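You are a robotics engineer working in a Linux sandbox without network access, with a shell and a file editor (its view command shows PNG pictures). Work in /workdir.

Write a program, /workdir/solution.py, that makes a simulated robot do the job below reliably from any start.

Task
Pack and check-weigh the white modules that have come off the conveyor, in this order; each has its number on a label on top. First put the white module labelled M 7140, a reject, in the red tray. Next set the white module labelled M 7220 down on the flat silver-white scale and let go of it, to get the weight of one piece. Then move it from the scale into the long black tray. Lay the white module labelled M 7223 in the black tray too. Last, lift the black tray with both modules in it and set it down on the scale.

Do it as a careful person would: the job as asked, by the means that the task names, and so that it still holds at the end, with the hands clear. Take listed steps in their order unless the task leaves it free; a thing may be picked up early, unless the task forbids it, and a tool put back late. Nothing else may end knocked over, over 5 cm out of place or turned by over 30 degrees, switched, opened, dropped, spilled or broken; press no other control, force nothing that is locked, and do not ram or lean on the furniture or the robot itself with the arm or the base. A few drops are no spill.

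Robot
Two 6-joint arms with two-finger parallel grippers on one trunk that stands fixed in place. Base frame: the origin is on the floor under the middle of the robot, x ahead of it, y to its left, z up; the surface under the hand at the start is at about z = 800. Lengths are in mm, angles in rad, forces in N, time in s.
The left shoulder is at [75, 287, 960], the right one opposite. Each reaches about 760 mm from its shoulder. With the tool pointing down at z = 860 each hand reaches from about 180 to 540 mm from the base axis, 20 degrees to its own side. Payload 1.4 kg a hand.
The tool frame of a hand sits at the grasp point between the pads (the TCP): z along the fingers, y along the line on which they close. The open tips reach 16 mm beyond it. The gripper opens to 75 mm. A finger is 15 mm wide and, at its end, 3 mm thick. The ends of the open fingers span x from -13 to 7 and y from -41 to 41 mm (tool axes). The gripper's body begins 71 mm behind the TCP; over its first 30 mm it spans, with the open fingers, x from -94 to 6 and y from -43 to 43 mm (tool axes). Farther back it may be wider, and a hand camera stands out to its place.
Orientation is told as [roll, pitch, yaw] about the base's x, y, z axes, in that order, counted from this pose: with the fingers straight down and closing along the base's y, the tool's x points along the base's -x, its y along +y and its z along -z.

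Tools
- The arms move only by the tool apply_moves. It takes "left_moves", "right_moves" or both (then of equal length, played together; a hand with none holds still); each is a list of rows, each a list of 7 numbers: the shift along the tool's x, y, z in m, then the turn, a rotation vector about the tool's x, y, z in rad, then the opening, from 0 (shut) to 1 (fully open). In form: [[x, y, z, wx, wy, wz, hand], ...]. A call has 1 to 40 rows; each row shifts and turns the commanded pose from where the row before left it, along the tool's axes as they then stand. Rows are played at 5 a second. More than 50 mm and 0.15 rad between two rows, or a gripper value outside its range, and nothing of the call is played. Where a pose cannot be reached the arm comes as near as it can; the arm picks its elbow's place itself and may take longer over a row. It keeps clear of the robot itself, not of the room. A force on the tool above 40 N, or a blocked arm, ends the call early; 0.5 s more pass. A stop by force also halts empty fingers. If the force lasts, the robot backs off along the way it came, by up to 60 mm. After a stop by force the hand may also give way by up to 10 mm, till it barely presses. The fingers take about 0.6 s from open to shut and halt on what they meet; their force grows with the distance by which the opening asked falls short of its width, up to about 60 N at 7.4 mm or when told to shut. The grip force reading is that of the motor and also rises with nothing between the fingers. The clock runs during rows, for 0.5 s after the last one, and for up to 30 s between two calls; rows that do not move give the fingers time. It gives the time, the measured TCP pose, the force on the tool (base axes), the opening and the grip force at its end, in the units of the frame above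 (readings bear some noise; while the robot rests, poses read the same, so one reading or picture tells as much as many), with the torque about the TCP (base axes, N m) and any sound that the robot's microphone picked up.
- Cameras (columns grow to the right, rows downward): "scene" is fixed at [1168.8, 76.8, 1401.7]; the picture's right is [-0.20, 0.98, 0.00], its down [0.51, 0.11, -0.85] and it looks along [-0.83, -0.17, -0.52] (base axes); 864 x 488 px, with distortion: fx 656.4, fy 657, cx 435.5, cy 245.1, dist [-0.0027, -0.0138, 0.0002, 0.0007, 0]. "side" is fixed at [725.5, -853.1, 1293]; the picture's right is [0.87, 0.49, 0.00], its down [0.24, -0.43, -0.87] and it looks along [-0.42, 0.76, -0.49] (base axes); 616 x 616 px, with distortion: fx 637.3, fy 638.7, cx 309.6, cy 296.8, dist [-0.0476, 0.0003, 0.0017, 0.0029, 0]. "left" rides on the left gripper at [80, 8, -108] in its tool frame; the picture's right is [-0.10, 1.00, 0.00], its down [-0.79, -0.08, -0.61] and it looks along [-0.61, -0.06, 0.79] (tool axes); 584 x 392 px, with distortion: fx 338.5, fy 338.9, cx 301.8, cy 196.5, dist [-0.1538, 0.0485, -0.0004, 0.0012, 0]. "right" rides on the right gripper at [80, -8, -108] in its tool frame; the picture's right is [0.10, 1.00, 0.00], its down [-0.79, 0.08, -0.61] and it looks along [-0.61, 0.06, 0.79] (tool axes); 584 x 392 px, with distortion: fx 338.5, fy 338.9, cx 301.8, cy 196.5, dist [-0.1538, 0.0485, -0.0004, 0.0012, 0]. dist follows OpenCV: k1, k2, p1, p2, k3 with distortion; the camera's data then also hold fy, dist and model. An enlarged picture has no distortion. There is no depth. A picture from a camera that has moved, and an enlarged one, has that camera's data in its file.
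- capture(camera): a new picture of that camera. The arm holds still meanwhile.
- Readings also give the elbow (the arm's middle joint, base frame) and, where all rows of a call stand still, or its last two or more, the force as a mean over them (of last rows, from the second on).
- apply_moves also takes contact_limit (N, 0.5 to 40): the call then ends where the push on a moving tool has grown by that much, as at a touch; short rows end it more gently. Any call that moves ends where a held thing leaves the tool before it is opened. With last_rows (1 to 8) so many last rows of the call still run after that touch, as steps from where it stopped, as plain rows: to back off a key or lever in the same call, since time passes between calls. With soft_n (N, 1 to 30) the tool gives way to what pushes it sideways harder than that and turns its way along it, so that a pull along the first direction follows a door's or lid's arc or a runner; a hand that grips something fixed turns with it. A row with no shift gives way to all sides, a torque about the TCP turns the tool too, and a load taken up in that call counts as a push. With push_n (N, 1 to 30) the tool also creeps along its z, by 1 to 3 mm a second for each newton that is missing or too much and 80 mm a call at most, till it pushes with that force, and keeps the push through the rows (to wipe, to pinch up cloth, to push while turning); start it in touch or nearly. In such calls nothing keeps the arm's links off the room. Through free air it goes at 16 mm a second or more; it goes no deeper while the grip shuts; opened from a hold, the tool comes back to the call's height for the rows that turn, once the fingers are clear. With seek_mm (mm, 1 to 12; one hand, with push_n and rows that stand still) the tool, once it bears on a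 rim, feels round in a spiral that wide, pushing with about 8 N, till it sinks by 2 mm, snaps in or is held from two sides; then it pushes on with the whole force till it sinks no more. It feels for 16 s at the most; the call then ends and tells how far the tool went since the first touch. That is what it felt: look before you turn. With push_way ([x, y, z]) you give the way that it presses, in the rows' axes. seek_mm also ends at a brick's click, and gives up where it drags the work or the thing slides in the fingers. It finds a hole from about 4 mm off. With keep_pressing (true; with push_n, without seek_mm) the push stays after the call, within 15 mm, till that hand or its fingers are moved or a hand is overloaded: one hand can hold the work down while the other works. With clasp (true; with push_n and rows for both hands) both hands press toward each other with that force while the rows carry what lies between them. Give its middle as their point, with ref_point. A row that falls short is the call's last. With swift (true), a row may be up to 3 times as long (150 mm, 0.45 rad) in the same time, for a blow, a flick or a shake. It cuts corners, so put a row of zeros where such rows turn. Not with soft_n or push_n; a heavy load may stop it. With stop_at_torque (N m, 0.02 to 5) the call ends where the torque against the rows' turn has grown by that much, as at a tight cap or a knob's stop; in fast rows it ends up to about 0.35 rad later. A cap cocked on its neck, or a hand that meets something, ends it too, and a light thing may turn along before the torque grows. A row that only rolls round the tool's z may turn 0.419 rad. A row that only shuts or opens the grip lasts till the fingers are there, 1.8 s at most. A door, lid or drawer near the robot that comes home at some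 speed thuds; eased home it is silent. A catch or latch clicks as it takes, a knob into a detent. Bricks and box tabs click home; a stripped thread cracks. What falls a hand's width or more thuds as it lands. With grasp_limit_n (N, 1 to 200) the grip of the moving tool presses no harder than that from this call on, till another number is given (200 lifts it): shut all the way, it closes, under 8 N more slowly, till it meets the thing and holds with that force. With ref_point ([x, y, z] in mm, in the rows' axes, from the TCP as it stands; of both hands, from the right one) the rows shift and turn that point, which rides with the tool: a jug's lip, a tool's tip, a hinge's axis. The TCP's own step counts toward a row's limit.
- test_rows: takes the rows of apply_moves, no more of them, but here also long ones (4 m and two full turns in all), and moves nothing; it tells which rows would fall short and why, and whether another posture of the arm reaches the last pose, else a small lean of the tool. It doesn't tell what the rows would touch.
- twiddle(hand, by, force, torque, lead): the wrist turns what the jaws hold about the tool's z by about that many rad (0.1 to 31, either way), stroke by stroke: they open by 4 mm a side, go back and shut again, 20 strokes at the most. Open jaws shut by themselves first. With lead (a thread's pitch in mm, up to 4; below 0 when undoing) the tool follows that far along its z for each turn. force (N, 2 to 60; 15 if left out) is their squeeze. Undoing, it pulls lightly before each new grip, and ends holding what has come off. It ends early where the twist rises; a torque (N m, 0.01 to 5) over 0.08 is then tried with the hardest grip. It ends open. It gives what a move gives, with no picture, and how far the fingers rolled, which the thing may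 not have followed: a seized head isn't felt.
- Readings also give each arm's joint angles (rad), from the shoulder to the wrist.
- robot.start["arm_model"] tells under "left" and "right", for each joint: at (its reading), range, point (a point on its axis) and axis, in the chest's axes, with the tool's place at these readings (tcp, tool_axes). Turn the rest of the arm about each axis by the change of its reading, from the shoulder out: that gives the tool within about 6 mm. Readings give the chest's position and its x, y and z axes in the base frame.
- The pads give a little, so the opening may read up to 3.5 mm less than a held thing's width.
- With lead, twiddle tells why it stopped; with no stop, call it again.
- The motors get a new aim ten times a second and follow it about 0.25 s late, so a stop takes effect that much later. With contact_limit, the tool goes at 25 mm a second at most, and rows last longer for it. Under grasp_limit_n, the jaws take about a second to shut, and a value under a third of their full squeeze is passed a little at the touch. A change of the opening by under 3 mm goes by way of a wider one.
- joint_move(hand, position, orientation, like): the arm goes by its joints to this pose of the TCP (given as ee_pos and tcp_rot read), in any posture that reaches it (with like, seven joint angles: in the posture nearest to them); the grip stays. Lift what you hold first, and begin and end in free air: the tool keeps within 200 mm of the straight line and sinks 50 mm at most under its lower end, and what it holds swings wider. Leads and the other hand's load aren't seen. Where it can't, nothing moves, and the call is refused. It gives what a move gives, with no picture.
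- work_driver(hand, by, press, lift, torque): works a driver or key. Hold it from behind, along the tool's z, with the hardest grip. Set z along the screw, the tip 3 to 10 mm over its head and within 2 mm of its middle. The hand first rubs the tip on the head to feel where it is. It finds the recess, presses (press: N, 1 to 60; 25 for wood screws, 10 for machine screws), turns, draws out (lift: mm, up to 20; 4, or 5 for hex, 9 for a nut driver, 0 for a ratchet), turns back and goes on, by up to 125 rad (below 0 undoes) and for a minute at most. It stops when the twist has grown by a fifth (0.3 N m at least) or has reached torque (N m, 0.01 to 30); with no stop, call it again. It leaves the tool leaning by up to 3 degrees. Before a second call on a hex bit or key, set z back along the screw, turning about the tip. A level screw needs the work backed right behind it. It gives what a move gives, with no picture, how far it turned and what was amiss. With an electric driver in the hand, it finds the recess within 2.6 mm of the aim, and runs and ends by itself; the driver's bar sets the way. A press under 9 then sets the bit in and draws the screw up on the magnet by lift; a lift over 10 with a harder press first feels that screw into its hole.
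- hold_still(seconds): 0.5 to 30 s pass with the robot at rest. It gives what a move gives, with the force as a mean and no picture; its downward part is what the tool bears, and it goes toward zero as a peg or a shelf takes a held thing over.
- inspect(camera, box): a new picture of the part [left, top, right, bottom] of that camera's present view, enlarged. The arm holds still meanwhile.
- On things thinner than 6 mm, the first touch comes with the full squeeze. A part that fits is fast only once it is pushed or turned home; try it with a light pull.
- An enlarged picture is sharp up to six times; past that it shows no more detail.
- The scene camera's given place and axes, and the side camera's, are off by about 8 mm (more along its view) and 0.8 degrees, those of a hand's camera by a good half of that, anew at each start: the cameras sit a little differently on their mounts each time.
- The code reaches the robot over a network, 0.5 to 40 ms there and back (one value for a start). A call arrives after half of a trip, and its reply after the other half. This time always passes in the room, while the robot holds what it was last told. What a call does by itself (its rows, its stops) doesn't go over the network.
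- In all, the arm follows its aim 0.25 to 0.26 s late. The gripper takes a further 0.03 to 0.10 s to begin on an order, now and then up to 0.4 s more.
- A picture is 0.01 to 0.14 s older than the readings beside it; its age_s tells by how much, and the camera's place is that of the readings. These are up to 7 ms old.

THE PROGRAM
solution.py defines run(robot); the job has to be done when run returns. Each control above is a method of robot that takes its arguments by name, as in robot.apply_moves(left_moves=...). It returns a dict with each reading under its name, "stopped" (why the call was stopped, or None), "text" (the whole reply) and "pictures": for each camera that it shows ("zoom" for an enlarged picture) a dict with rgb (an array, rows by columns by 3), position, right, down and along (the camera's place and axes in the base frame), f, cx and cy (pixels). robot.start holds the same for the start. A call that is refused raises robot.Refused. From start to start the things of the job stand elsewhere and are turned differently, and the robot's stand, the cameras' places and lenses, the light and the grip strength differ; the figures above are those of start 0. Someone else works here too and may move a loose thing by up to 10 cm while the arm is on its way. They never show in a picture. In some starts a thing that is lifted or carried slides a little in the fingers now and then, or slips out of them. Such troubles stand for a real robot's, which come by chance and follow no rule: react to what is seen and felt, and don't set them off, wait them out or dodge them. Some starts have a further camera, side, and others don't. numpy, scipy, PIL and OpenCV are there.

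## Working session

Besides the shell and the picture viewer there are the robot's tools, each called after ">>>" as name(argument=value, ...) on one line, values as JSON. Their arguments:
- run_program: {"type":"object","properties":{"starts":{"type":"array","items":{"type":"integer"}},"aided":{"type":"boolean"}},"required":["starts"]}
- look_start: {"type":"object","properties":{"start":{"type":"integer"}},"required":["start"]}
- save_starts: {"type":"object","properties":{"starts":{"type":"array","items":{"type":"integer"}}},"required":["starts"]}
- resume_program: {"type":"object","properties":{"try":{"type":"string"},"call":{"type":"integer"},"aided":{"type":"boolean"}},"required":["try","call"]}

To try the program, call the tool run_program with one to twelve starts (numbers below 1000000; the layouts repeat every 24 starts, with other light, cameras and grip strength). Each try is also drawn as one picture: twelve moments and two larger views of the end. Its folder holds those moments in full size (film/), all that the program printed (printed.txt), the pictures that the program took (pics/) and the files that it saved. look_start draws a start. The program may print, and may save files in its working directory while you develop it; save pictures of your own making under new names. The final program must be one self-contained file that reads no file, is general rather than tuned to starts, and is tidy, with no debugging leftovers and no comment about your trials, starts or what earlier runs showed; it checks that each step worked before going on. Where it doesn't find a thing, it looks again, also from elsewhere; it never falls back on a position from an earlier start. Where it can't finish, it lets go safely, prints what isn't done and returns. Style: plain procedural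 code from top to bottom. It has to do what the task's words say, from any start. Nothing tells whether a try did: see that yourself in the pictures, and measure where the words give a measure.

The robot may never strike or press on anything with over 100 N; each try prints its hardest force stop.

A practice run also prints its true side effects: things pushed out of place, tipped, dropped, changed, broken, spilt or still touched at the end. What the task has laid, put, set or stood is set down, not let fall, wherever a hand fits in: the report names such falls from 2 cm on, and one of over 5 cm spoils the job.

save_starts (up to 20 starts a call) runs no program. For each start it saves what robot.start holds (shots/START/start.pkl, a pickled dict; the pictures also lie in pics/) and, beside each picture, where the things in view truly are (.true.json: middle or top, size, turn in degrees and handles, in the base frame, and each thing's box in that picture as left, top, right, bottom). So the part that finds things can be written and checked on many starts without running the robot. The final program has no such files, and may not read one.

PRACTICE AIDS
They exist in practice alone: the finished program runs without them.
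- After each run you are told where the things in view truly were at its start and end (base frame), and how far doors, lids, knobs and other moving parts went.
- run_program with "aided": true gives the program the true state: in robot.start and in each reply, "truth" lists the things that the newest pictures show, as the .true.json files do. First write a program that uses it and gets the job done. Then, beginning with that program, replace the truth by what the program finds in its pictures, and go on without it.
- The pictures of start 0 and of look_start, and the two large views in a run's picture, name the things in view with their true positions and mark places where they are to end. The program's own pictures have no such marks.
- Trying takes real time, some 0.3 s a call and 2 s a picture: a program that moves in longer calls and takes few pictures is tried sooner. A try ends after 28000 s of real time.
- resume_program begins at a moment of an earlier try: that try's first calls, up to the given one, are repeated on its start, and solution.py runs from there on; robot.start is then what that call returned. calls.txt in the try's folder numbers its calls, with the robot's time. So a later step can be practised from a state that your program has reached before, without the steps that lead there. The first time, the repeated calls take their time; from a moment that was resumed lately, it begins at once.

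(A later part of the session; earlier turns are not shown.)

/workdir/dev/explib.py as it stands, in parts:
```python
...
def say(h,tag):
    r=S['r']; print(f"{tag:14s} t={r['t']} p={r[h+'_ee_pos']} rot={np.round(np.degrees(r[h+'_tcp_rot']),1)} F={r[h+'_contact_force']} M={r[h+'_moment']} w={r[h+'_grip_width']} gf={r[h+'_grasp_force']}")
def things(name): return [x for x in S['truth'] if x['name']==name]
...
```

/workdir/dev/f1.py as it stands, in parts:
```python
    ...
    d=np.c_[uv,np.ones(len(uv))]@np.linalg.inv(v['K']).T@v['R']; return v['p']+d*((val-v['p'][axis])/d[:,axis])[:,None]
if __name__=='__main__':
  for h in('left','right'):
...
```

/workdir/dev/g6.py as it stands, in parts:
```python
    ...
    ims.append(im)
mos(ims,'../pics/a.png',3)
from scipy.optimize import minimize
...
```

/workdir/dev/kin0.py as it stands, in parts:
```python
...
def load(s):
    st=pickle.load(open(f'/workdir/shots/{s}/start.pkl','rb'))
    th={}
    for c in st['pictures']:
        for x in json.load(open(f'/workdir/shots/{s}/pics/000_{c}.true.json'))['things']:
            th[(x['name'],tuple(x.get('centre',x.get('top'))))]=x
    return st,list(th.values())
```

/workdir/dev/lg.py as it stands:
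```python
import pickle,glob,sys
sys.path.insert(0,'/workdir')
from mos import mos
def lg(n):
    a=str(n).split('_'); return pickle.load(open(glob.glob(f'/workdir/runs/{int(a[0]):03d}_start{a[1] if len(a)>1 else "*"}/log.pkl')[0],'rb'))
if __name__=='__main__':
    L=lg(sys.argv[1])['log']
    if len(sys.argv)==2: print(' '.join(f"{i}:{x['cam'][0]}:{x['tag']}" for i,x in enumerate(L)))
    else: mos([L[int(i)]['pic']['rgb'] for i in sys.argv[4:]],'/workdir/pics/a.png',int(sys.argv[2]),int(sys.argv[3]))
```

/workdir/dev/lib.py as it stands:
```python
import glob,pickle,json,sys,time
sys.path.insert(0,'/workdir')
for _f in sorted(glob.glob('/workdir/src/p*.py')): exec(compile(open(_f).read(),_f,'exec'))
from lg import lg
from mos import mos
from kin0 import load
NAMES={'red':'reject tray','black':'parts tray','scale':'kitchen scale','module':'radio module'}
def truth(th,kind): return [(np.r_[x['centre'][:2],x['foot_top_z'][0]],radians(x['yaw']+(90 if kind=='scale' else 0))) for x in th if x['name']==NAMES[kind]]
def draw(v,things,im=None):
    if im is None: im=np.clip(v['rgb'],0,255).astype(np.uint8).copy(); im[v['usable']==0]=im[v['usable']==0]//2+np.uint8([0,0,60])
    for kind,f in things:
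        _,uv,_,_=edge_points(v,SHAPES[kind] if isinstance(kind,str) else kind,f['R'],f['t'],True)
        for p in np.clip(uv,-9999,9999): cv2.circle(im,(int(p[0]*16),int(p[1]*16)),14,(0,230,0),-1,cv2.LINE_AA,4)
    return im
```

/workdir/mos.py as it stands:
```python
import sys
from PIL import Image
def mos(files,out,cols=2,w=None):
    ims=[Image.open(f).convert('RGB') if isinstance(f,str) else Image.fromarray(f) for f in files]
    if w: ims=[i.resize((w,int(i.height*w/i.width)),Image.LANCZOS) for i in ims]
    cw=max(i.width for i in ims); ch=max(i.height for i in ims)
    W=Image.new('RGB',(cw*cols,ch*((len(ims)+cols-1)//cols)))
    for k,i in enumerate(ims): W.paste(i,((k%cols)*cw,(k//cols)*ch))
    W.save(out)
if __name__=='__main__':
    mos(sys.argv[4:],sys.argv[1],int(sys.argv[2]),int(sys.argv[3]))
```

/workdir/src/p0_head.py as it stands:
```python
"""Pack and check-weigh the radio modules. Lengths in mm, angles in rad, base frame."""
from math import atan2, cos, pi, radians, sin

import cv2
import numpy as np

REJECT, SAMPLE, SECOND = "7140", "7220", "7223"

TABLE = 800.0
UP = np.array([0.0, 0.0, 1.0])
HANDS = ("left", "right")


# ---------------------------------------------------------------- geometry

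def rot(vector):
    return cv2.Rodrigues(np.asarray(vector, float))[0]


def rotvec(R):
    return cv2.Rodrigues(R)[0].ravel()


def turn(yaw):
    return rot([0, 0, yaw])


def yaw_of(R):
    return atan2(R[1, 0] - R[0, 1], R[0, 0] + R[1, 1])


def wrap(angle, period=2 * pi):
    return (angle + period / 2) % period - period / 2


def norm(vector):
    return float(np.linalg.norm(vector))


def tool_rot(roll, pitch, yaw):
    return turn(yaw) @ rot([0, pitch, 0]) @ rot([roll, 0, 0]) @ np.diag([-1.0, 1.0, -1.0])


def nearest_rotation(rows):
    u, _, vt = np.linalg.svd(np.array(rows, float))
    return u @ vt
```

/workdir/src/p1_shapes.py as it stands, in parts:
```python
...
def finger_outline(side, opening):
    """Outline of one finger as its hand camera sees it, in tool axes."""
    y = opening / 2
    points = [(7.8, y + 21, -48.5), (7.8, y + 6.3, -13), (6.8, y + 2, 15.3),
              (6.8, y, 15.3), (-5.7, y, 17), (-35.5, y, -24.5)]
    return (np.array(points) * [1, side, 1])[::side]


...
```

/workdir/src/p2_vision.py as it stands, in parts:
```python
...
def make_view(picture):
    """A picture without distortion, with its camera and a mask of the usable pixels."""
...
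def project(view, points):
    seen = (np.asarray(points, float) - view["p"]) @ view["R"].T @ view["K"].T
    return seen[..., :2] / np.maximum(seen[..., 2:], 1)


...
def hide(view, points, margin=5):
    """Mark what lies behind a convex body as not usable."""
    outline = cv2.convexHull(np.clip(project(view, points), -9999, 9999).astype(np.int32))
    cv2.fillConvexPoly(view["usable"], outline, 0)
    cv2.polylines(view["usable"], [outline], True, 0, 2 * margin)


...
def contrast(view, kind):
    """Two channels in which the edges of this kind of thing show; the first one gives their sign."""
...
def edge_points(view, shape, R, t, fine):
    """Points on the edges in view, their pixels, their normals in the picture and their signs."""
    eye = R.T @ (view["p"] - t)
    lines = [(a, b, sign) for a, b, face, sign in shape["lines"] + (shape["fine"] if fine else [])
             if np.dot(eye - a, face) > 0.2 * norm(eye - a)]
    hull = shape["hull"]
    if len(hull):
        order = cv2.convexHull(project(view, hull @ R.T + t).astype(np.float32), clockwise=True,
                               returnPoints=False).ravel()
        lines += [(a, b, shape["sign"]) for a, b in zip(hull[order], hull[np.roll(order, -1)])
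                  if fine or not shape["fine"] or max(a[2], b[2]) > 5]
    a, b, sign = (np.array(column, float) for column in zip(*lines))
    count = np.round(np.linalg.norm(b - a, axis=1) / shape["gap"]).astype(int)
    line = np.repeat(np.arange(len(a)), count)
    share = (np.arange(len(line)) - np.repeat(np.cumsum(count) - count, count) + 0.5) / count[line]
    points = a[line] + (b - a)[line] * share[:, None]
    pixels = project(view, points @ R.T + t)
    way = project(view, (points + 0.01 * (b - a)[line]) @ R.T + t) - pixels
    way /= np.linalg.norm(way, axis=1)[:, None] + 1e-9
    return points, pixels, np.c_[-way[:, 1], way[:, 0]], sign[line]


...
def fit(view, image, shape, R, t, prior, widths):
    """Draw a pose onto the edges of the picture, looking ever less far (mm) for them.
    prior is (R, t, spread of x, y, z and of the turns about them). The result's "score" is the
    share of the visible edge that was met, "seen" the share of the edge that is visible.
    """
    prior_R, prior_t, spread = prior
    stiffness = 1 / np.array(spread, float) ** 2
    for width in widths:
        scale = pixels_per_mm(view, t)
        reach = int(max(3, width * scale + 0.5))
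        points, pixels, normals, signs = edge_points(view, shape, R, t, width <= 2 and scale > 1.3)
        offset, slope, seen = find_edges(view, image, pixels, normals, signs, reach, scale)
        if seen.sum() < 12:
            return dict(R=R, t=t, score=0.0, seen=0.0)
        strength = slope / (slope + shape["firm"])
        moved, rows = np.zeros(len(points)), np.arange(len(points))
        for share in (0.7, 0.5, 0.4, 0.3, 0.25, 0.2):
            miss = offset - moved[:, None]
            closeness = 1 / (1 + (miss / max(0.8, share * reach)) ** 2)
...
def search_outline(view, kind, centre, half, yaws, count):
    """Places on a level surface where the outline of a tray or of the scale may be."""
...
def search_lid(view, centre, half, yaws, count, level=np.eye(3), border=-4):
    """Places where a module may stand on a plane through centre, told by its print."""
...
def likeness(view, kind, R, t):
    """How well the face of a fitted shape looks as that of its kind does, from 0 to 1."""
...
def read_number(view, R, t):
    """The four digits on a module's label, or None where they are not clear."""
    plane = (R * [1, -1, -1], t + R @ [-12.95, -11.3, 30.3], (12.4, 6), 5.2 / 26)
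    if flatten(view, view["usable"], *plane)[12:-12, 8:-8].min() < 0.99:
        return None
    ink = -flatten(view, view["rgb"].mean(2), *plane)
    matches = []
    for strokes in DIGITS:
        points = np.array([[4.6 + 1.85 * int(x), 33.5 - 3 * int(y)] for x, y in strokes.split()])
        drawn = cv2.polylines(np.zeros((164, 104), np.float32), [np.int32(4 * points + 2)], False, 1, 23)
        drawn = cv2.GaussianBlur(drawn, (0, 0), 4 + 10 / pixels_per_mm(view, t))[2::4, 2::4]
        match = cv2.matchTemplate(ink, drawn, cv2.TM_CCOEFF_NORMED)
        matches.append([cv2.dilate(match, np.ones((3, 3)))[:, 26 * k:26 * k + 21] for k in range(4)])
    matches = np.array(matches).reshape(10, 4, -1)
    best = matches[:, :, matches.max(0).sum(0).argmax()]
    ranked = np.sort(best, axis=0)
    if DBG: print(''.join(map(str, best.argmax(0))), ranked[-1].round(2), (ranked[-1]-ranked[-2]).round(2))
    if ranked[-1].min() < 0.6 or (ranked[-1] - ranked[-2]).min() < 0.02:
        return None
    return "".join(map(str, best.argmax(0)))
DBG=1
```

```bash
cd /workdir; python3 - <<'E'
s=open('src/p2_vision.py').read()
s=s.replace("""    if DBG: print(''.join(map(str, best.argmax(0))), ranked[-1].round(2), (ranked[-1]-ranked[-2]).round(2))
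""","").replace("DBG=1\n","").replace("ranked[-1].min() < 0.6 or (ranked[-1] - ranked[-2]).min() < 0.02","ranked[-1].min() < 0.72 or (ranked[-1] - ranked[-2]).min() < 0.04")
s=s.rstrip()+'''


def rate(view, image, kind, R, t, prior, widths):
    """Fit a shape and give the result a "rating" from 0 to 1."""
    found = fit(view, image, SHAPES[kind], R, t, prior, widths)
    found["rating"] = found["score"] * found["seen"] ** 0.3
    if found["rating"] > 0.1:
        found["rating"] *= likeness(view, kind, found["R"], found["t"])
    return found


def settle(view, kind, starts, spread, count=2):
    """Fits from these poses, best first; the best few are shaken to get them off wrong edges."""
    image = contrast(view, kind)
    widths = (7, 4, 2, 1) if kind == "module" else (16, 9, 5, 2.5)
    fits = [(rate(view, image, kind, R, t, (R, t, spread), widths), (R, t, spread)) for R, t in starts]
    fits.sort(key=lambda pair: -pair[0]["rating"])
    results = []
    for best, prior in fits[:count]:
        ray = (best["t"] - view["p"]) / norm(best["t"] - view["p"])
        for way in (best["R"][:, 0], best["R"][:, 1], 2.5 * ray):
            tries = [rate(view, image, kind, best["R"], best["t"] + size * widths[1] * way, prior, widths[1:])
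                     for size in (-1, 1)]
            best = max([best] + tries, key=lambda found: found["rating"])
        results.append(best)
    return sorted(results + [found for found, _ in fits[count:]], key=lambda found: -found["rating"])


'''
open('src/p2_vision.py','w').write(s)
s=open('src/p0_head.py').read()
s=s.replace("from math import atan2, cos, pi, radians, sin\n","from math import atan2, cos, pi, radians, sin\nfrom types import SimpleNamespace\n")
open('src/p0_head.py','w').write(s)
E
cat > src/p4_look.py <<'E'
# ---------------------------------------------------------------- looking with a hand's camera

def find_fingers(view, opening):
    """Where the fingers show in a view in tool axes: its score and the camera's error."""
    outlines = [finger_outline(side, opening) for side in (1, -1)]
    shape = dict(hull=[], fine=[], gap=2, firm=0.03,
                 lines=[(a, b, (1, 0, 0), 1) for points in outlines for a, b in zip(points, points[1:])])
    image, prior = contrast(view, "fingers"), (np.eye(3), np.zeros(3), [5, 5, 5, 1e-4, 1e-4, 1e-4])
    fits = [fit(view, image, shape, np.eye(3), np.array([x, y, 0.0]), prior, (5, 2, 1))
            for x in (-3.5, 3.5) for y in (-3, 3)]
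    best = max(fits, key=lambda found: found["score"])
    return best["score"], best["t"]


def hand_view(job, hand):
    """A view from a hand's camera, set right by the fingers in it and with the gripper masked."""
    view = make_view(job.robot.capture(camera=hand)["pictures"][hand])
    view["R"], view["p"] = job.mounts[hand]
    opening = job.reading[hand + "_grip_width"]
    errors = job.camera_errors[hand]
    if opening > 70 and len(errors) < 12:
        errors.append(find_fingers(view, opening))
    if errors:
        top = max(score for score, _ in errors)
        view["p"] = view["p"] - np.median([error for score, error in errors if score > 0.85 * top - 1e-6], axis=0)
    for side in (1, -1):
        hide(view, np.r_[finger_outline(side, opening), [(-50, side * (opening / 2 + 21), -50)]], 4)
    hide(view, [(x, y, z) for x in (-90, 9) for y in (-62, 62) for z in (-49, -70)])
    p, R = pose(job, hand)
    view["R"], view["p"] = view["R"] @ R.T, p + R @ view["p"]
    return view


E
cat > src/p3_arm.py <<'E'
def pose(job, hand):
    return np.array(job.reading[hand + "_ee_pos"]), tool_rot(*job.reading[hand + "_tcp_rot"])

def camera_mount(start, hand):
    view = make_view(start["pictures"][hand])
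    R = tool_rot(*start[hand + "_tcp_rot"])
    return view["R"] @ R, R.T @ (view["p"] - start[hand + "_ee_pos"])
E
cd dev; cat > t3.py <<'E'
from lib import *
class Fake:
    def capture(s,camera): return dict(pictures={camera:s.pic})
def mkjob(D): return SimpleNamespace(robot=Fake(),mounts={h:camera_mount(D['start'],h) for h in HANDS},camera_errors={h:[] for h in HANDS})
def tilt(R): return np.degrees(rotvec(R@turn(-yaw_of(R))))[:2]
if __name__=='__main__':
 rng=np.random.default_rng(0); ims=[]
 want=sys.argv[1]
 for run in('6_7','6_20','6_11','5'):
  D=lg(run); job=mkjob(D); seen={}
  for i,x in enumerate(D['log']):
    for k in NAMES:
        if truth(x['truth'] or [],k) and (k!='module' or 1): seen[k]=truth(x['truth'],k)
    if x['cam'] not in HANDS or x['box']: continue
    job.reading=x['read']; job.robot.pic=x['pic']; v=hand_view(job,x['cam']); tag=x['tag']
    kind={'mo':'module','m0':'module','m1':'module','m2':'module','re':'red','sl':'black','ri':'black','sc':'scale'}.get(tag[:2])
    if kind!=want or tag.endswith('up') or kind=='module' and not seen.get(kind): continue
    p,R=pose(job,x['cam']); t,y=min(seen[kind],key=lambda a:norm(a[0]-p-R[:,2]*40))
    if 58<x['read'][x['cam']+'_grip_width']<65:
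        m=min(truth(x['truth'],'module'),key=lambda a:norm(a[0]-p)); hide(v,SHAPES['module']['hull']@turn(m[1]).T+p-22*UP,10)
    if kind=='black':
        for m in truth(x['truth'],'module'):
            if norm(m[0]-p)>45: hide(v,SHAPES['module']['hull']@turn(m[1]).T+m[0],10)
    g=t+np.r_[rng.uniform(-50,50,2),0]; t0=time.time(); yaws=y+np.radians(np.arange(-30,31,10 if kind=='module' else 4)+rng.uniform(-5,5))
    st=[(turn(yw),pl) for dz in(-12,0,12) for sc,pl,yw in (search_lid(v,g+dz*UP,(110,110),yaws,2) if kind=='module' else search_outline(v,kind,g+dz*UP,(110,110),yaws,3))]
    F=settle(v,kind,st,[25,25,12,.06,.06,.2]); f=F[0]; o=[a['rating'] for a in F if norm(a['t']-f['t'])>25]
    print(run,i,tag,f"r {f['rating']:.2f} s {f['score']:.2f} seen {f['seen']:.2f} other {max(o+[0]):.2f}",(f['t']-t).round(),tilt(f['R']).round(1),round(np.degrees(wrap(yaw_of(f['R'])-y)),1),read_number(v,f['R'],f['t']) if kind=='module' else '',f'{time.time()-t0:.1f}s')
    im=draw(v,[(kind,f)]); cv2.putText(im,f'{run} {i}',(5,20),0,.7,(255,255,0),2); ims.append((f['rating'],im))
  if want=='module': print({h:[(round(s,2),e.round(1).tolist()) for s,e in E] for h,E in job.camera_errors.items()})
 ims.sort(key=lambda a:a[0]); mos([a[1] for a in ims[:9]],'../pics/a.png',3,560)
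E
python3 t3.py module
```

```text
6_7 10 mod 90 r 0.87 s 0.87 seen 1.00 other 0.08 [-2.  8. -2.] [ 2.1 -0.7] -3.6 7140 0.2s
6_7 11 mod 35 r 0.89 s 0.89 seen 1.00 other 0.07 [-3.  5. -2.] [ 2.3 -1.1] -3.7 7140 0.2s
6_7 13 mod 90 r 0.72 s 0.72 seen 1.00 other 0.23 [-3. 14.  8.] [ 4.2 -0.6] -3.1 7223 0.2s
6_7 14 mod 35 r 0.73 s 0.73 seen 1.00 other 0.11 [-2. 10.  6.] [ 4.3 -0.4] -3.3 7223 0.2s
6_7 22 mod 90 r 0.82 s 0.82 seen 1.00 other 0.26 [ 4. -7. -1.] [-0.5 -1.8] -0.2 7220 0.2s
6_7 23 mod 35 r 0.85 s 0.85 seen 1.00 other 0.24 [ 2. -6. -1.] [-0.5 -2.2] -0.1 7220 0.2s
6_7 25 mod 90 r 0.63 s 0.64 seen 0.95 other 0.09 [  1. -14.   2.] [-2.1 -0.9] -0.7 7223 0.2s
6_7 26 mod 35 r 0.61 s 0.61 seen 1.00 other 0.15 [  0. -11.   2.] [-1.6 -2. ] -0.5 7223 0.2s
{'left': [(0.8, [0.3, -1.5, -1.4]), (0.84, [0.3, -1.5, -1.6]), (0.86, [0.3, -1.5, -1.5]), (0.61, [0.2, -1.5, -1.5]), (0.59, [0.3, -1.5, -1.9]), (0.83, [0.3, -1.5, -1.4]), (0.65, [0.2, -1.6, -1.0]), (0.76, [0.3, -1.5, -1.5]), (0.79, [0.3, -1.5, -1.6]), (0.74, [0.1, -1.6, -1.1]), (0.68, [0.3, -1.5, -1.3])], 'right': [(0.87, [2.2, -0.2, -2.1]), (0.75, [2.1, -0.2, -2.2]), (0.69, [2.1, -0.2, -2.1]), (0.63, [2.3, -0.3, -2.4]), (0.64, [2.1, -0.2, -2.0]), (0.8, [2.1, -0.2, -1.8]), (0.73, [2.1, -0.2, -1.8]), (0.7, [2.1, -0.2, -1.7]), (0.73, [2.1, -0.2, -1.8]), (0.77, [2.1, -0.2, -2.0]), (0.77, [2.2, -0.3, -2.3])]}
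6_20 10 mod 90 r 0.80 s 0.82 seen 0.95 other 0.06 [-9. -3. 10.] [-0.5  1.2] 1.2 7140 0.2s
6_20 11 mod 35 r 0.76 s 0.80 seen 0.86 other 0.30 [-9. -9.  9.] [-0.8  1. ] -0.8 7140 0.2s
6_20 13 mod 90 r 0.57 s 0.57 seen 1.00 other 0.08 [-6. -8.  4.] [-0.7  0.8] 0.7 7223 0.2s
6_20 14 mod 35 r 0.57 s 0.57 seen 1.00 other 0.09 [-2. -9.  4.] [-0.1 -0. ] 0.4 7223 0.2s
6_20 22 mod 90 r 0.80 s 0.80 seen 1.00 other 0.28 [ -4. -18.  -1.] [-3.4 -0. ] -2.4 7220 0.2s
6_20 23 mod 35 r 0.80 s 0.80 seen 1.00 other 0.27 [ -4. -14.  -1.] [-3.3  0. ] -2.5 7220 0.2s
{'left': [(0.83, [-3.3, 2.0, -3.9]), (0.81, [-3.4, 2.0, -4.1]), (0.81, [-3.4, 2.0, -3.9]), (0.79, [-3.5, 1.9, -3.4]), (0.75, [-3.5, 2.0, -3.4]), (0.82, [-3.4, 2.0, -3.5]), (0.82, [-3.4, 2.0, -3.7]), (0.75, [-3.2, 2.1, -4.3]), (0.76, [-3.2, 2.1, -4.4])], 'right': [(0.44, [-5.5, -3.6, -5.2]), (0.4, [-3.5, 3.2, -6.5]), (0.29, [-2.8, 0.3, -2.5]), (0.25, [-3.1, 0.3, -1.6]), (0.43, [-4.4, 3.7, -6.0]), (0.45, [-4.0, 3.5, -6.3]), (0.26, [-2.9, 0.2, -2.0]), (0.48, [-3.4, 3.1, -7.0]), (0.33, [-3.6, -3.1, -6.0]), (0.31, [-3.4, -3.0, -5.0]), (0.43, [-4.5, 3.8, -5.9])]}
6_11 10 mod 90 r 0.84 s 0.84 seen 1.00 other 0.28 [5. 7. 1.] [-0.2 -2.3] 0.7 7140 0.2s
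6_11 11 mod 35 r 0.86 s 0.86 seen 1.00 other 0.10 [2. 8. 1.] [-0.5 -2.7] 0.5 7140 0.2s
6_11 13 mod 90 r 0.76 s 0.76 seen 1.00 other 0.29 [ 3. 11.  2.] [ 0.5 -2.5] -0.4 7223 0.2s
6_11 14 mod 35 r 0.20 s 0.24 seen 1.00 other 0.17 [-22.  58.   2.] [ 0.1 -0.3] 20.2 None 0.2s
6_11 22 mod 90 r 0.86 s 0.86 seen 1.00 other 0.17 [  4. -10.  -1.] [-1.7 -2.3] -0.6 7220 0.2s
6_11 23 mod 35 r 0.85 s 0.85 seen 1.00 other 0.29 [ 2. -8. -1.] [-2.  -2.6] -0.6 7220 0.2s
6_11 25 mod 90 r 0.48 s 0.48 seen 1.00 other 0.23 [  2. -15.  10.] [-2.3 -2.6] -1.4 7223 0.2s
6_11 26 mod 35 r 0.63 s 0.63 seen 1.00 other 0.10 [  0. -15.   8.] [-2.6 -2.5] -1.3 7223 0.2s
{'left': [(0.85, [2.4, 0.1, -0.6]), (0.73, [2.3, 0.1, -0.2]), (0.77, [2.3, 0.1, -0.2]), (0.72, [2.4, 0.1, -1.0]), (0.7, [2.5, 0.2, -1.1]), (0.84, [2.3, 0.1, -0.3]), (0.77, [2.3, 0.1, -0.3]), (0.83, [2.4, 0.1, -0.5]), (0.82, [2.3, 0.1, -0.2]), (0.81, [2.4, 0.2, -0.7]), (0.65, [2.6, 0.2, -1.3])], 'right': [(0.86, [-4.6, 1.5, 3.1]), (0.81, [-4.7, 1.5, 3.3]), (0.8, [-4.7, 1.5, 3.2]), (0.71, [-4.6, 1.5, 3.0]), (0.73, [-4.6, 1.4, 3.1]), (0.84, [-4.6, 1.5, 3.2]), (0.76, [-4.7, 1.5, 3.4]), (0.82, [-4.6, 1.5, 3.2]), (0.8, [-4.6, 1.5, 3.1]), (0.74, [-4.5, 1.4, 2.7]), (0.66, [-4.4, 1.3, 2.5])]}
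5 0 m0 hover r 0.81 s 0.81 seen 1.00 other 0.10 [ 7. -4. -5.] [-1.9 -1.6] 0.5 7140 0.2s
5 2 m0 near r 0.83 s 0.83 seen 1.00 other 0.16 [ 6. -4. -5.] [-2.1 -1.7] 0.2 7140 0.2s
5 3 m0 at r 0.77 s 0.78 seen 0.96 other 0.12 [ 4. -4. -5.] [-2.2 -1.6] 0.1 7140 0.2s
5 11 m2 hover r 0.83 s 0.83 seen 1.00 other 0.12 [  5. -10.  -1.] [-0.9 -2.8] 1.4 7220 0.2s
5 13 m2 near r 0.85 s 0.85 seen 1.00 other 0.07 [  3. -10.  -2.] [-1.2 -3. ] 1.4 7220 0.2s
5 14 m2 at r 0.61 s 0.83 seen 0.78 other 0.09 [ 1. -8. -2.] [-1.1 -2.1] 2.2 7220 0.2s
5 22 m2b hover r 0.46 s 0.46 seen 1.00 other 0.28 [ 5.  3. 10.] [-0.3 -2.1] 1.5 None 0.2s
5 24 m2b near r 0.43 s 0.43 seen 1.00 other 0.23 [3. 1. 8.] [-0.4 -2.1] 1.4 7220 0.2s
5 25 m2b at r 0.32 s 0.32 seen 0.93 other 0.23 [18. -1.  1.] [-1.1 -3.1] -0.9 None 0.2s
5 33 m1 hover r 0.66 s 0.66 seen 1.00 other 0.27 [-1.  5. -3.] [-0.9 -0.5] 0.9 7223 0.2s
5 35 m1 near r 0.73 s 0.73 seen 1.00 other 0.07 [-3.  6. -4.] [-0.8 -0.6] 0.7 7223 0.2s
5 36 m1 at r 0.60 s 0.60 seen 0.96 other 0.12 [-3.  9. -4.] [-1.  -0.8] 0.8 7223 0.2s
{'left': [(0.73, [-4.3, -3.5, 4.0]), (0.76, [-4.3, -3.5, 3.9]), (0.61, [-4.1, -3.4, 3.7]), (0.73, [-3.9, -3.4, 3.1]), (0.75, [-4.0, -3.5, 3.4]), (0.75, [-4.0, -3.4, 3.2]), (0.63, [-3.9, -3.4, 3.0]), (0.81, [-4.2, -3.5, 3.8]), (0.63, [-4.3, -3.5, 3.8])], 'right': [(0.71, [-3.5, 3.2, 10.1]), (0.66, [-3.6, 3.1, 10.3]), (0.49, [-2.0, 2.7, 6.0]), (0.75, [-3.9, 3.5, 10.9]), (0.59, [-3.4, 3.2, 9.8]), (0.62, [-3.6, 3.3, 10.3]), (0.58, [-3.1, 3.0, 9.0]), (0.59, [-3.5, 3.1, 10.3])]}
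```

View /workdir/pics/a.png

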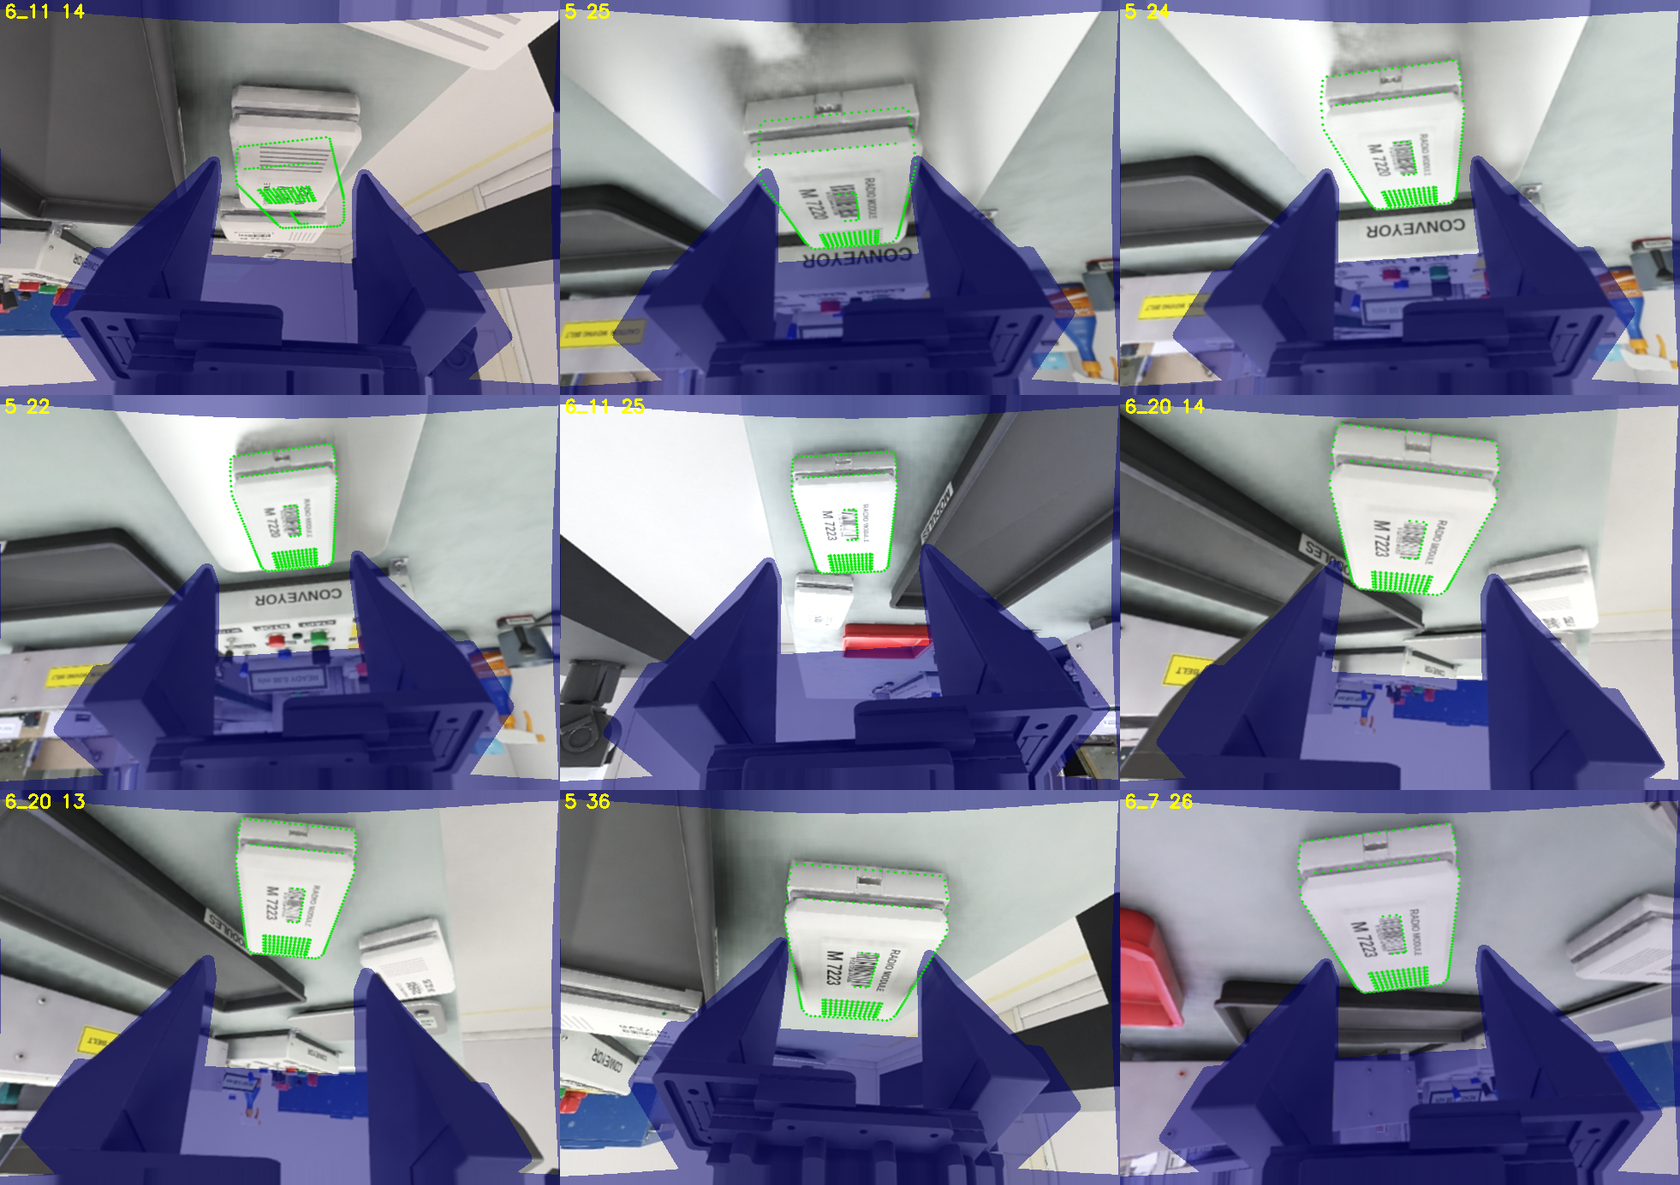

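```bash
cd /workdir; python3 - <<'E'
s=open('src/p4_look.py').read()
s=s.replace("""[5, 5, 5, 1e-4, 1e-4, 1e-4])
    fits = [fit(view, image, shape, np.eye(3), np.array([x, y, 0.0]), prior, (5, 2, 1))
            for x in (-3.5, 3.5) for y in (-3, 3)]""","""[8, 8, 8, 1e-4, 1e-4, 1e-4])
    fits = [fit(view, image, shape, np.eye(3), np.array([x, y, z], float), prior, (5, 2, 1, 1))
            for x in (-6, 0, 6) for y in (-3, 3) for z in (-10, 0, 10)]""").replace("len(errors) < 12","len(errors) < 6")
open('src/p4_look.py','w').write(s)
s=open('src/p2_vision.py').read()
s=s.replace("""    lines = [(a, b, sign) for a, b, face, sign in shape["lines"] + (shape["fine"] if fine else [])
""","""    sharp = fine and norm(np.subtract(*project(view, np.array([[28, 0, 30], [32, 0, 30]]) @ R.T + t))) > 4
    lines = [(a, b, sign) for a, b, face, sign in shape["lines"] + (shape["fine"] if sharp else [])
""").replace("width <= 2 and scale > 1.3","width <= 2")
open('src/p2_vision.py','w').write(s)
E
cd dev; sed -i 's/for dz in(-12,0,12)/for dz in(-20,-10,0,10,20)/' t3.py; python3 t3.py module | grep -v "mod 90" | cut -c1-330; cat > t4.py <<'E'
from t3 import *
E=[];ims=[]
for s in range(40):
    st,_=load(s)
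    for h in HANDS:
        v=make_view(st['pictures'][h]); v['R'],v['p']=camera_mount(st,h); sc,e=find_fingers(v,75); E.append([sc,*e])
        im=v['rgb'].clip(0,255).astype(np.uint8).copy()
        for side in(1,-1): cv2.polylines(im,[np.int32(16*project(v,finger_outline(side,75)+e))],False,(0,255,0),1,cv2.LINE_AA,4)
        ims.append((sc,im[150:]))
E=np.array(E); print(np.sort(E[:,0]).round(2)[:12],E.mean(0).round(1),E.std(0).round(1),np.abs(E).max(0).round(1))
ims.sort(key=lambda a:a[0]); mos([a[1] for a in ims[:4]+ims[-2:]],'../pics/b.png',2,760)
E
python3 t4.py
```

```text
6_7 11 mod 35 r 0.89 s 0.89 seen 1.00 other 0.09 [-3.  5. -2.] [ 2.3 -1.1] -3.7 7140 0.3s
6_7 14 mod 35 r 0.77 s 0.77 seen 1.00 other 0.24 [-2. 10.  6.] [ 4.3 -0.5] -3.3 7223 0.3s
6_7 23 mod 35 r 0.85 s 0.85 seen 1.00 other 0.25 [ 2. -6. -1.] [-0.5 -2.2] -0.1 7220 0.3s
6_7 26 mod 35 r 0.76 s 0.76 seen 1.00 other 0.38 [  0. -11.   2.] [-1.4 -2. ] -0.4 7223 0.3s
{'left': [(0.8, [0.3, -1.5, -1.5]), (0.85, [0.3, -1.5, -1.7]), (0.86, [0.3, -1.5, -1.6]), (0.61, [0.2, -1.5, -1.6]), (0.59, [0.3, -1.5, -2.0]), (0.83, [0.3, -1.5, -1.4])], 'right': [(0.87, [2.2, -0.2, -2.2]), (0.75, [2.1, -0.2, -2.3]), (0.69, [2.2, -0.2, -2.2]), (0.63, [2.4, -0.3, -2.6]), (0.64, [2.2, -0.2, -2.1]), (0.8, [2.1, -
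6_20 11 mod 35 r 0.77 s 0.79 seen 0.92 other 0.19 [-2. -6. -2.] [-0.8  1. ] -0.8 7140 0.3s
6_20 14 mod 35 r 0.74 s 0.74 seen 1.00 other 0.13 [ 2.  3. -2.] [-0.4  0.2] 0.4 7223 0.3s
6_20 23 mod 35 r 0.80 s 0.80 seen 1.00 other 0.26 [ -4. -14.  -1.] [-3.3  0. ] -2.5 7220 0.3s
{'left': [(0.83, [-3.3, 2.0, -4.1]), (0.81, [-3.4, 2.0, -4.2]), (0.81, [-3.4, 2.0, -4.1]), (0.79, [-3.5, 1.9, -3.6]), (0.75, [-3.5, 2.0, -3.6]), (0.83, [-3.4, 2.0, -3.7])], 'right': [(0.82, [2.6, -0.5, -16.9]), (0.78, [2.6, -0.4, -16.8]), (0.81, [2.6, -0.5, -16.9]), (0.76, [2.5, -0.4, -16.7]), (0.73, [2.6, -0.5, -16.7]), (0.69, 
6_11 11 mod 35 r 0.86 s 0.86 seen 1.00 other 0.09 [2. 8. 1.] [-0.5 -2.7] 0.5 7140 0.3s
6_11 14 mod 35 r 0.41 s 0.78 seen 1.00 other 0.26 [-1. 16.  3.] [ 2.1 -2.4] -0.2 7223 0.3s
6_11 23 mod 35 r 0.85 s 0.85 seen 1.00 other 0.29 [ 2. -8. -1.] [-2.  -2.6] -0.6 7220 0.3s
6_11 26 mod 35 r 0.75 s 0.75 seen 1.00 other 0.13 [  0. -14.   8.] [-3.1 -2.8] -1.3 7223 0.3s
{'left': [(0.85, [2.4, 0.1, -0.6]), (0.73, [2.3, 0.1, -0.2]), (0.77, [2.3, 0.1, -0.2]), (0.72, [2.4, 0.2, -1.0]), (0.71, [2.5, 0.2, -1.2]), (0.84, [2.3, 0.1, -0.4])], 'right': [(0.86, [-4.6, 1.5, 3.3]), (0.81, [-4.8, 1.5, 3.5]), (0.8, [-4.7, 1.5, 3.4]), (0.72, [-4.6, 1.5, 3.3]), (0.73, [-4.7, 1.4, 3.3]), (0.84, [-4.7, 1.5, 3.5])
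5 0 m0 hover r 0.81 s 0.81 seen 1.00 other 0.13 [ 6. -4. -4.] [-1.9 -1.6] 0.5 7140 0.3s
5 2 m0 near r 0.83 s 0.83 seen 1.00 other 0.16 [ 5. -3. -4.] [-2.1 -1.7] 0.2 7140 0.3s
5 3 m0 at r 0.78 s 0.80 seen 0.90 other 0.15 [ 4. -3. -4.] [-2.4 -1.6] 0.1 7140 0.3s
5 11 m2 hover r 0.83 s 0.83 seen 1.00 other 0.10 [  5. -10.  -1.] [-0.9 -2.8] 1.4 7220 0.3s
5 13 m2 near r 0.85 s 0.85 seen 1.00 other 0.10 [  3. -10.  -1.] [-1.2 -3. ] 1.4 7220 0.3s
5 14 m2 at r 0.61 s 0.83 seen 0.76 other 0.09 [ 0. -8. -2.] [-1.1 -2. ] 2.2 7220 0.3s
5 22 m2b hover r 0.60 s 0.60 seen 1.00 other 0.34 [ 3.  3. 11.] [-0.2 -2.1] 1.5 None 0.2s
5 24 m2b near r 0.60 s 0.60 seen 1.00 other 0.32 [ 1.  1. 10.] [ 0.2 -1.9] 1.6 7220 0.3s
5 25 m2b at r 0.60 s 0.64 seen 0.83 other 0.24 [-1.  1.  6.] [ 0.3 -1.8] 1.8 None 0.3s
5 33 m1 hover r 0.79 s 0.79 seen 1.00 other 0.27 [-0.  4. -2.] [-1.2 -0.5] 0.9 7223 0.2s
5 35 m1 near r 0.76 s 0.76 seen 1.00 other 0.10 [-2.  6. -3.] [-1.1 -0.7] 0.8 7223 0.2s
5 36 m1 at r 0.57 s 0.60 seen 0.88 other 0.13 [-3.  8. -3.] [-0.9 -0.8] 0.8 7223 0.3s
{'left': [(0.73, [-4.4, -3.5, 4.3]), (0.76, [-4.4, -3.5, 4.2]), (0.61, [-4.3, -3.5, 4.2]), (0.74, [-4.0, -3.5, 3.5]), (0.74, [-4.1, -3.5, 3.6]), (0.75, [-4.1, -3.5, 3.5])], 'right': [(0.78, [-4.2, 3.5, 11.6]), (0.73, [-4.2, 3.5, 11.8]), (0.68, [-3.9, 3.4, 11.3]), (0.8, [-4.4, 3.6, 12.3]), (0.65, [-4.1, 3.5, 11.5]), (0.69, [-4.2,
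[0.68 0.72 0.74 0.75 0.75 0.77 0.77 0.77 0.77 0.77 0.77 0.78] [ 0.8  0.1  0.1 -0.1] [0.  4.1 2.4 4.5] [ 0.9 10.6  5.1 17. ]
```

View /workdir/pics/b.png

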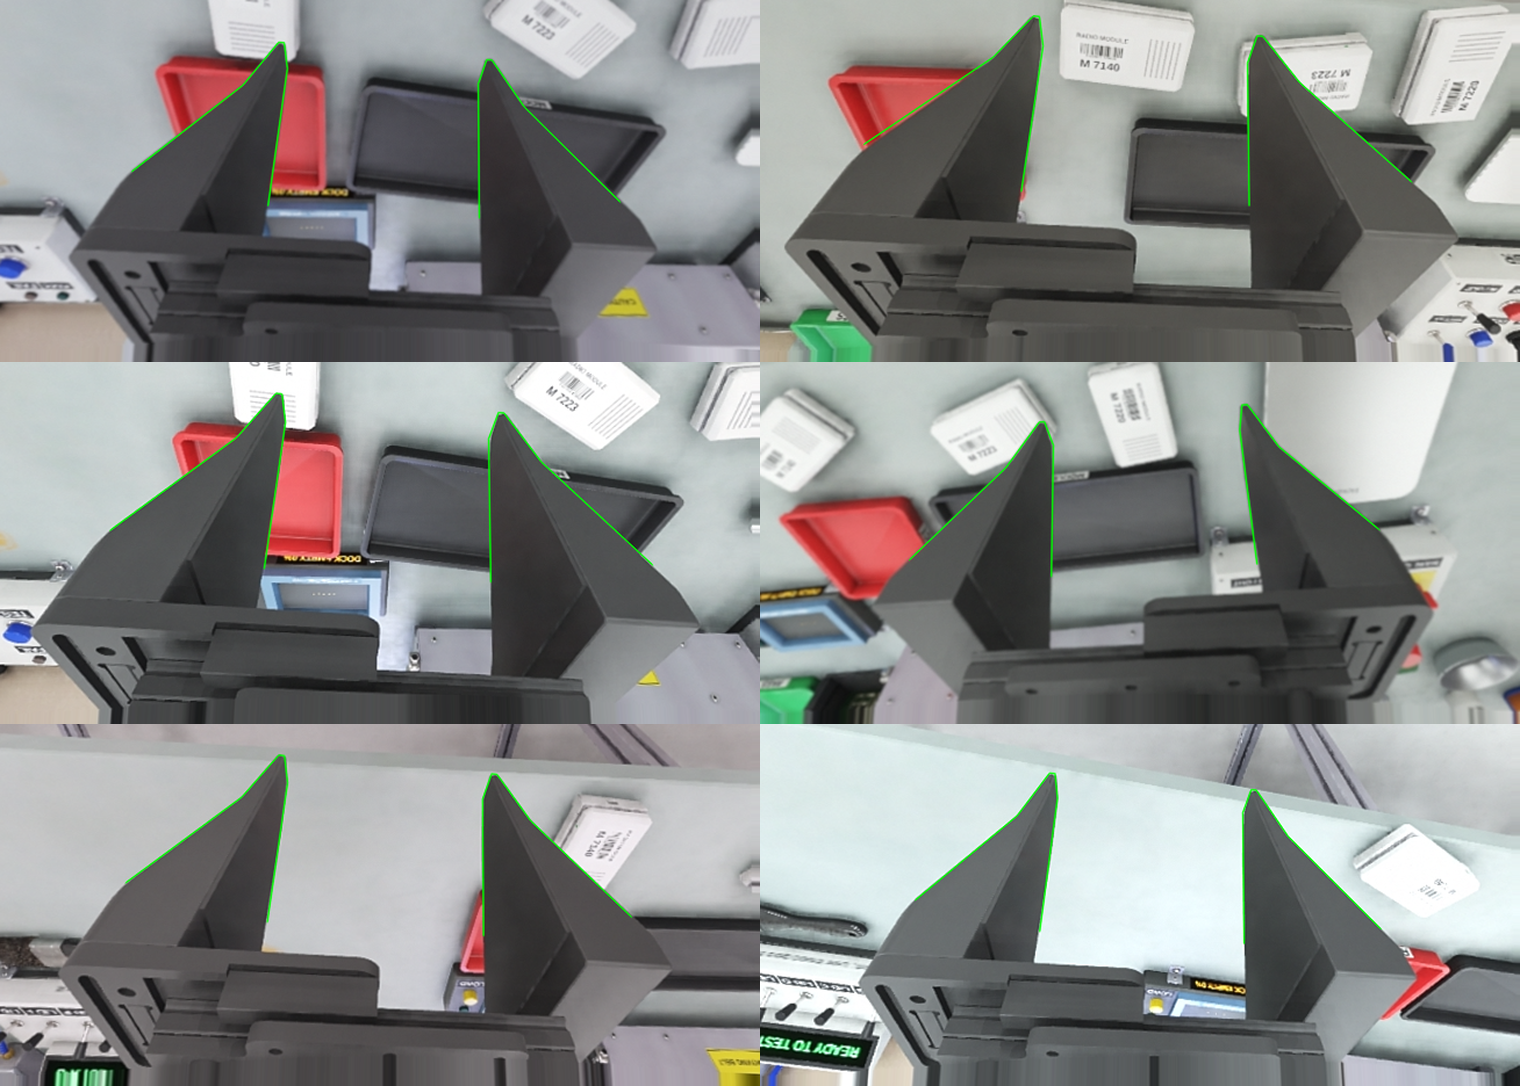

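```bash
cd /workdir/dev; python3 t3.py red; python3 t3.py scale; cp ../pics/a.png ../pics/b.png; python3 t3.py black
```

```text
6_7 18 red 90 r 0.73 s 0.84 seen 0.61 other 0.47 [ 1.  6. 11.] [ 2.2 -1.8] -3.6  0.5s
6_7 19 red 45 r 0.73 s 0.87 seen 0.54 other 0.66 [1. 6. 9.] [ 2.4 -2. ] -3.4  0.5s
6_20 18 red 90 r 0.72 s 0.82 seen 0.63 other 0.02 [  1.  -2. -12.] [-0.5  1. ] 0.4  0.4s
6_20 19 red 45 r 0.70 s 0.85 seen 0.52 other 0.53 [-14.  -3.   5.] [-0.6  0.8] 0.4  0.5s
6_11 18 red 90 r 0.75 s 0.86 seen 0.62 other 0.63 [ 3. -4. 11.] [-1.3 -2.1] -0.7  0.4s
6_11 19 red 45 r 0.73 s 0.87 seen 0.55 other 0.65 [ 2. -3.  9.] [-1.7 -2.5] -0.9  0.5s
5 6 red hover r 0.73 s 0.85 seen 0.60 other 0.64 [ 8.  2. -3.] [-1.3 -0.6] 0.4  0.4s
5 7 red above r 0.71 s 0.85 seen 0.53 other 0.44 [-3.  0.  4.] [-1.5 -1.1] 0.2  0.5s
5 9 red after r 0.68 s 0.78 seen 0.62 other 0.62 [-1.  2.  6.] [-1.2 -0.1] 0.6  0.4s
6_7 30 scale 130 r 0.56 s 0.89 seen 0.45 other 0.47 [10.  9. -1.] [ 1.2 -1.9] -0.2  0.7s
6_7 31 scale 45 r 0.54 s 0.89 seen 0.39 other 0.52 [ 9.  6. -2.] [ 1.4 -2. ] -0.2  0.8s
6_20 27 scale 130 r 0.55 s 0.87 seen 0.47 other 0.35 [ 10. -11.  -1.] [-2.3 -2. ] -2.6  0.7s
6_20 28 scale 45 r 0.53 s 0.87 seen 0.40 other 0.41 [ 8. -5. -3.] [-1.8 -1.9] -2.4  0.7s
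6_11 30 scale 130 r 0.56 s 0.89 seen 0.45 other 0.39 [15.  0. -1.] [-0.3 -2.5] -0.8  0.7s
6_11 31 scale 45 r 0.53 s 0.89 seen 0.38 other 0.36 [11.  1. -2.] [-0.1 -2.5] -0.6  0.8s
5 17 scale hover r 0.43 s 0.84 seen 0.22 other 0.25 [11.  2. -5.] [ 0.2 -1.9] 2.3  0.8s
5 18 scale above r 0.46 s 0.85 seen 0.27 other 0.35 [ 6.  2. -5.] [ 0.3 -2.6] 2.2  0.8s
5 20 scale after r 0.49 s 0.89 seen 0.40 other 0.37 [ 8.  3. -4.] [ 0.4 -2.4] 2.1  0.7s
6_7 16 slot 90 r 0.67 s 0.80 seen 0.55 other 0.56 [ 6. 16. 16.] [ 4.1 -2.2] -2.4  0.6s
6_7 17 slot 45 r 0.65 s 0.81 seen 0.49 other 0.52 [-1. 15. 21.] [3.3 0.7] -3.4  0.7s
6_7 20 rim 110 r 0.74 s 0.85 seen 0.62 other 0.68 [ 5.  2. 19.] [2.6 0.4] -2.4  0.6s
6_7 21 rim 30 r 0.66 s 0.80 seen 0.53 other 0.62 [ 0. 14. 15.] [1.6 0.3] -2.2  0.6s
6_7 28 slot 90 r 0.69 s 0.80 seen 0.59 other 0.49 [ 9. -7.  0.] [-0.4 -2.6] -0.3  0.6s
6_7 29 slot 45 r 0.64 s 0.79 seen 0.49 other 0.37 [ 3. -1.  8.] [ 0.1 -2.9] 0.2  0.6s
6_7 32 rim 110 r 0.75 s 0.82 seen 0.74 other 0.68 [  5. -11.   0.] [ 0.3 -3.2] -0.4  0.5s
6_7 33 rim 30 r 0.62 s 0.83 seen 0.37 other 0.62 [-3. 12.  4.] [-0.9 -1.2] -0.4  0.6s
6_20 16 slot 90 r 0.69 s 0.85 seen 0.49 other 0.61 [ 2.  0. -4.] [-0.4  0.4] 0.4  0.6s
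6_20 17 slot 45 r 0.64 s 0.81 seen 0.46 other 0.62 [ 12.  -2. -10.] [-0.2 -0.1] 0.6  0.6s
6_20 20 rim 110 r 0.68 s 0.75 seen 0.71 other 0.52 [-6. -6.  4.] [-1.2  0.3] 0.5  0.5s
6_20 21 rim 30 r 0.69 s 0.85 seen 0.51 other 0.63 [ 2.  7. -2.] [-0.6  0.2] 0.6  0.6s
6_20 25 slot 90 r 0.69 s 0.81 seen 0.58 other 0.62 [  3. -10.  10.] [-2.1  0.4] -2.2  0.6s
6_20 26 slot 45 r 0.63 s 0.76 seen 0.53 other 0.57 [ -8. -11.  18.] [-1.9  1.4] -1.4  0.6s
6_20 29 rim 110 r 0.61 s 0.68 seen 0.67 other 0.35 [ 29. -73.  37.] [-5.2  0.8] -3.1  0.5s
6_20 30 rim 30 r 0.58 s 0.70 seen 0.52 other 0.52 [  3. -41.  12.] [-2.7 -2.1] -0.5  0.6s
6_11 16 slot 90 r 0.68 s 0.78 seen 0.63 other 0.67 [11.  6. 15.] [ 0.1 -1.8] -1.2  0.6s
6_11 17 slot 45 r 0.67 s 0.84 seen 0.46 other 0.59 [ 7.  8. 14.] [-0.  -0.9] -1.5  0.6s
6_11 20 rim 110 r 0.76 s 0.88 seen 0.59 other 0.74 [ 4.  3. 19.] [-0.2 -2.5] -0.3  0.6s
6_11 21 rim 30 r 0.70 s 0.85 seen 0.52 other 0.67 [ 3. 14.  6.] [-0.2 -1.7] -0.2  0.6s
6_11 28 slot 90 r 0.69 s 0.83 seen 0.55 other 0.66 [  6. -12.   5.] [-2.  -2.6] -0.7  0.6s
6_11 29 slot 45 r 0.66 s 0.79 seen 0.54 other 0.51 [ 12. -12.   8.] [-1.4  0.6] -0.1  0.6s
6_11 32 rim 110 r 0.78 s 0.87 seen 0.70 other 0.76 [  7. -40.  -3.] [-2.1 -2.1] -1.2  0.5s
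6_11 33 rim 30 r 0.53 s 0.72 seen 0.36 other 0.53 [  5. -50. -22.] [-1.5  0.2] -0.7  0.6s
5 28 slotL hover r 0.55 s 0.80 seen 0.30 other 0.46 [11. -8. 14.] [-1.7 -1.5] 2.6  0.6s
5 29 slotL above r 0.55 s 0.74 seen 0.38 other 0.54 [  4. -12.  15.] [-2.4 -1.4] 2.6  0.6s
5 31 slotL after r 0.64 s 0.73 seen 0.67 other 0.60 [ 14. -15.  14.] [-2.5 -1.3] 1.7  0.6s
5 39 slotR hover r 0.52 s 0.77 seen 0.26 other 0.51 [ 27.  -8. -18.] [ 0.3 -0.6] -0.4  0.6s
5 40 slotR above r 0.51 s 0.81 seen 0.21 other 0.49 [1. 2. 4.] [-0.8 -0.4] -0.6  0.6s
5 42 slotR after r 0.61 s 0.74 seen 0.52 other 0.54 [ 25.  -3. -10.] [-0.6 -1.7] 0.4  0.5s
5 44 rim hover r 0.69 s 0.82 seen 0.58 other 0.60 [ 7. -9.  5.] [-2.4 -0.1] 1.9  0.6s
5 45 rim near r 0.57 s 0.79 seen 0.33 other 0.55 [  4. -36.   2.] [-2.4  0.6] 1.7  0.6s
5 46 rim at r 0.56 s 0.89 seen 0.21 other 0.52 [-3. 66. 18.] [0.9 0.2] 1.4  0.7s
```

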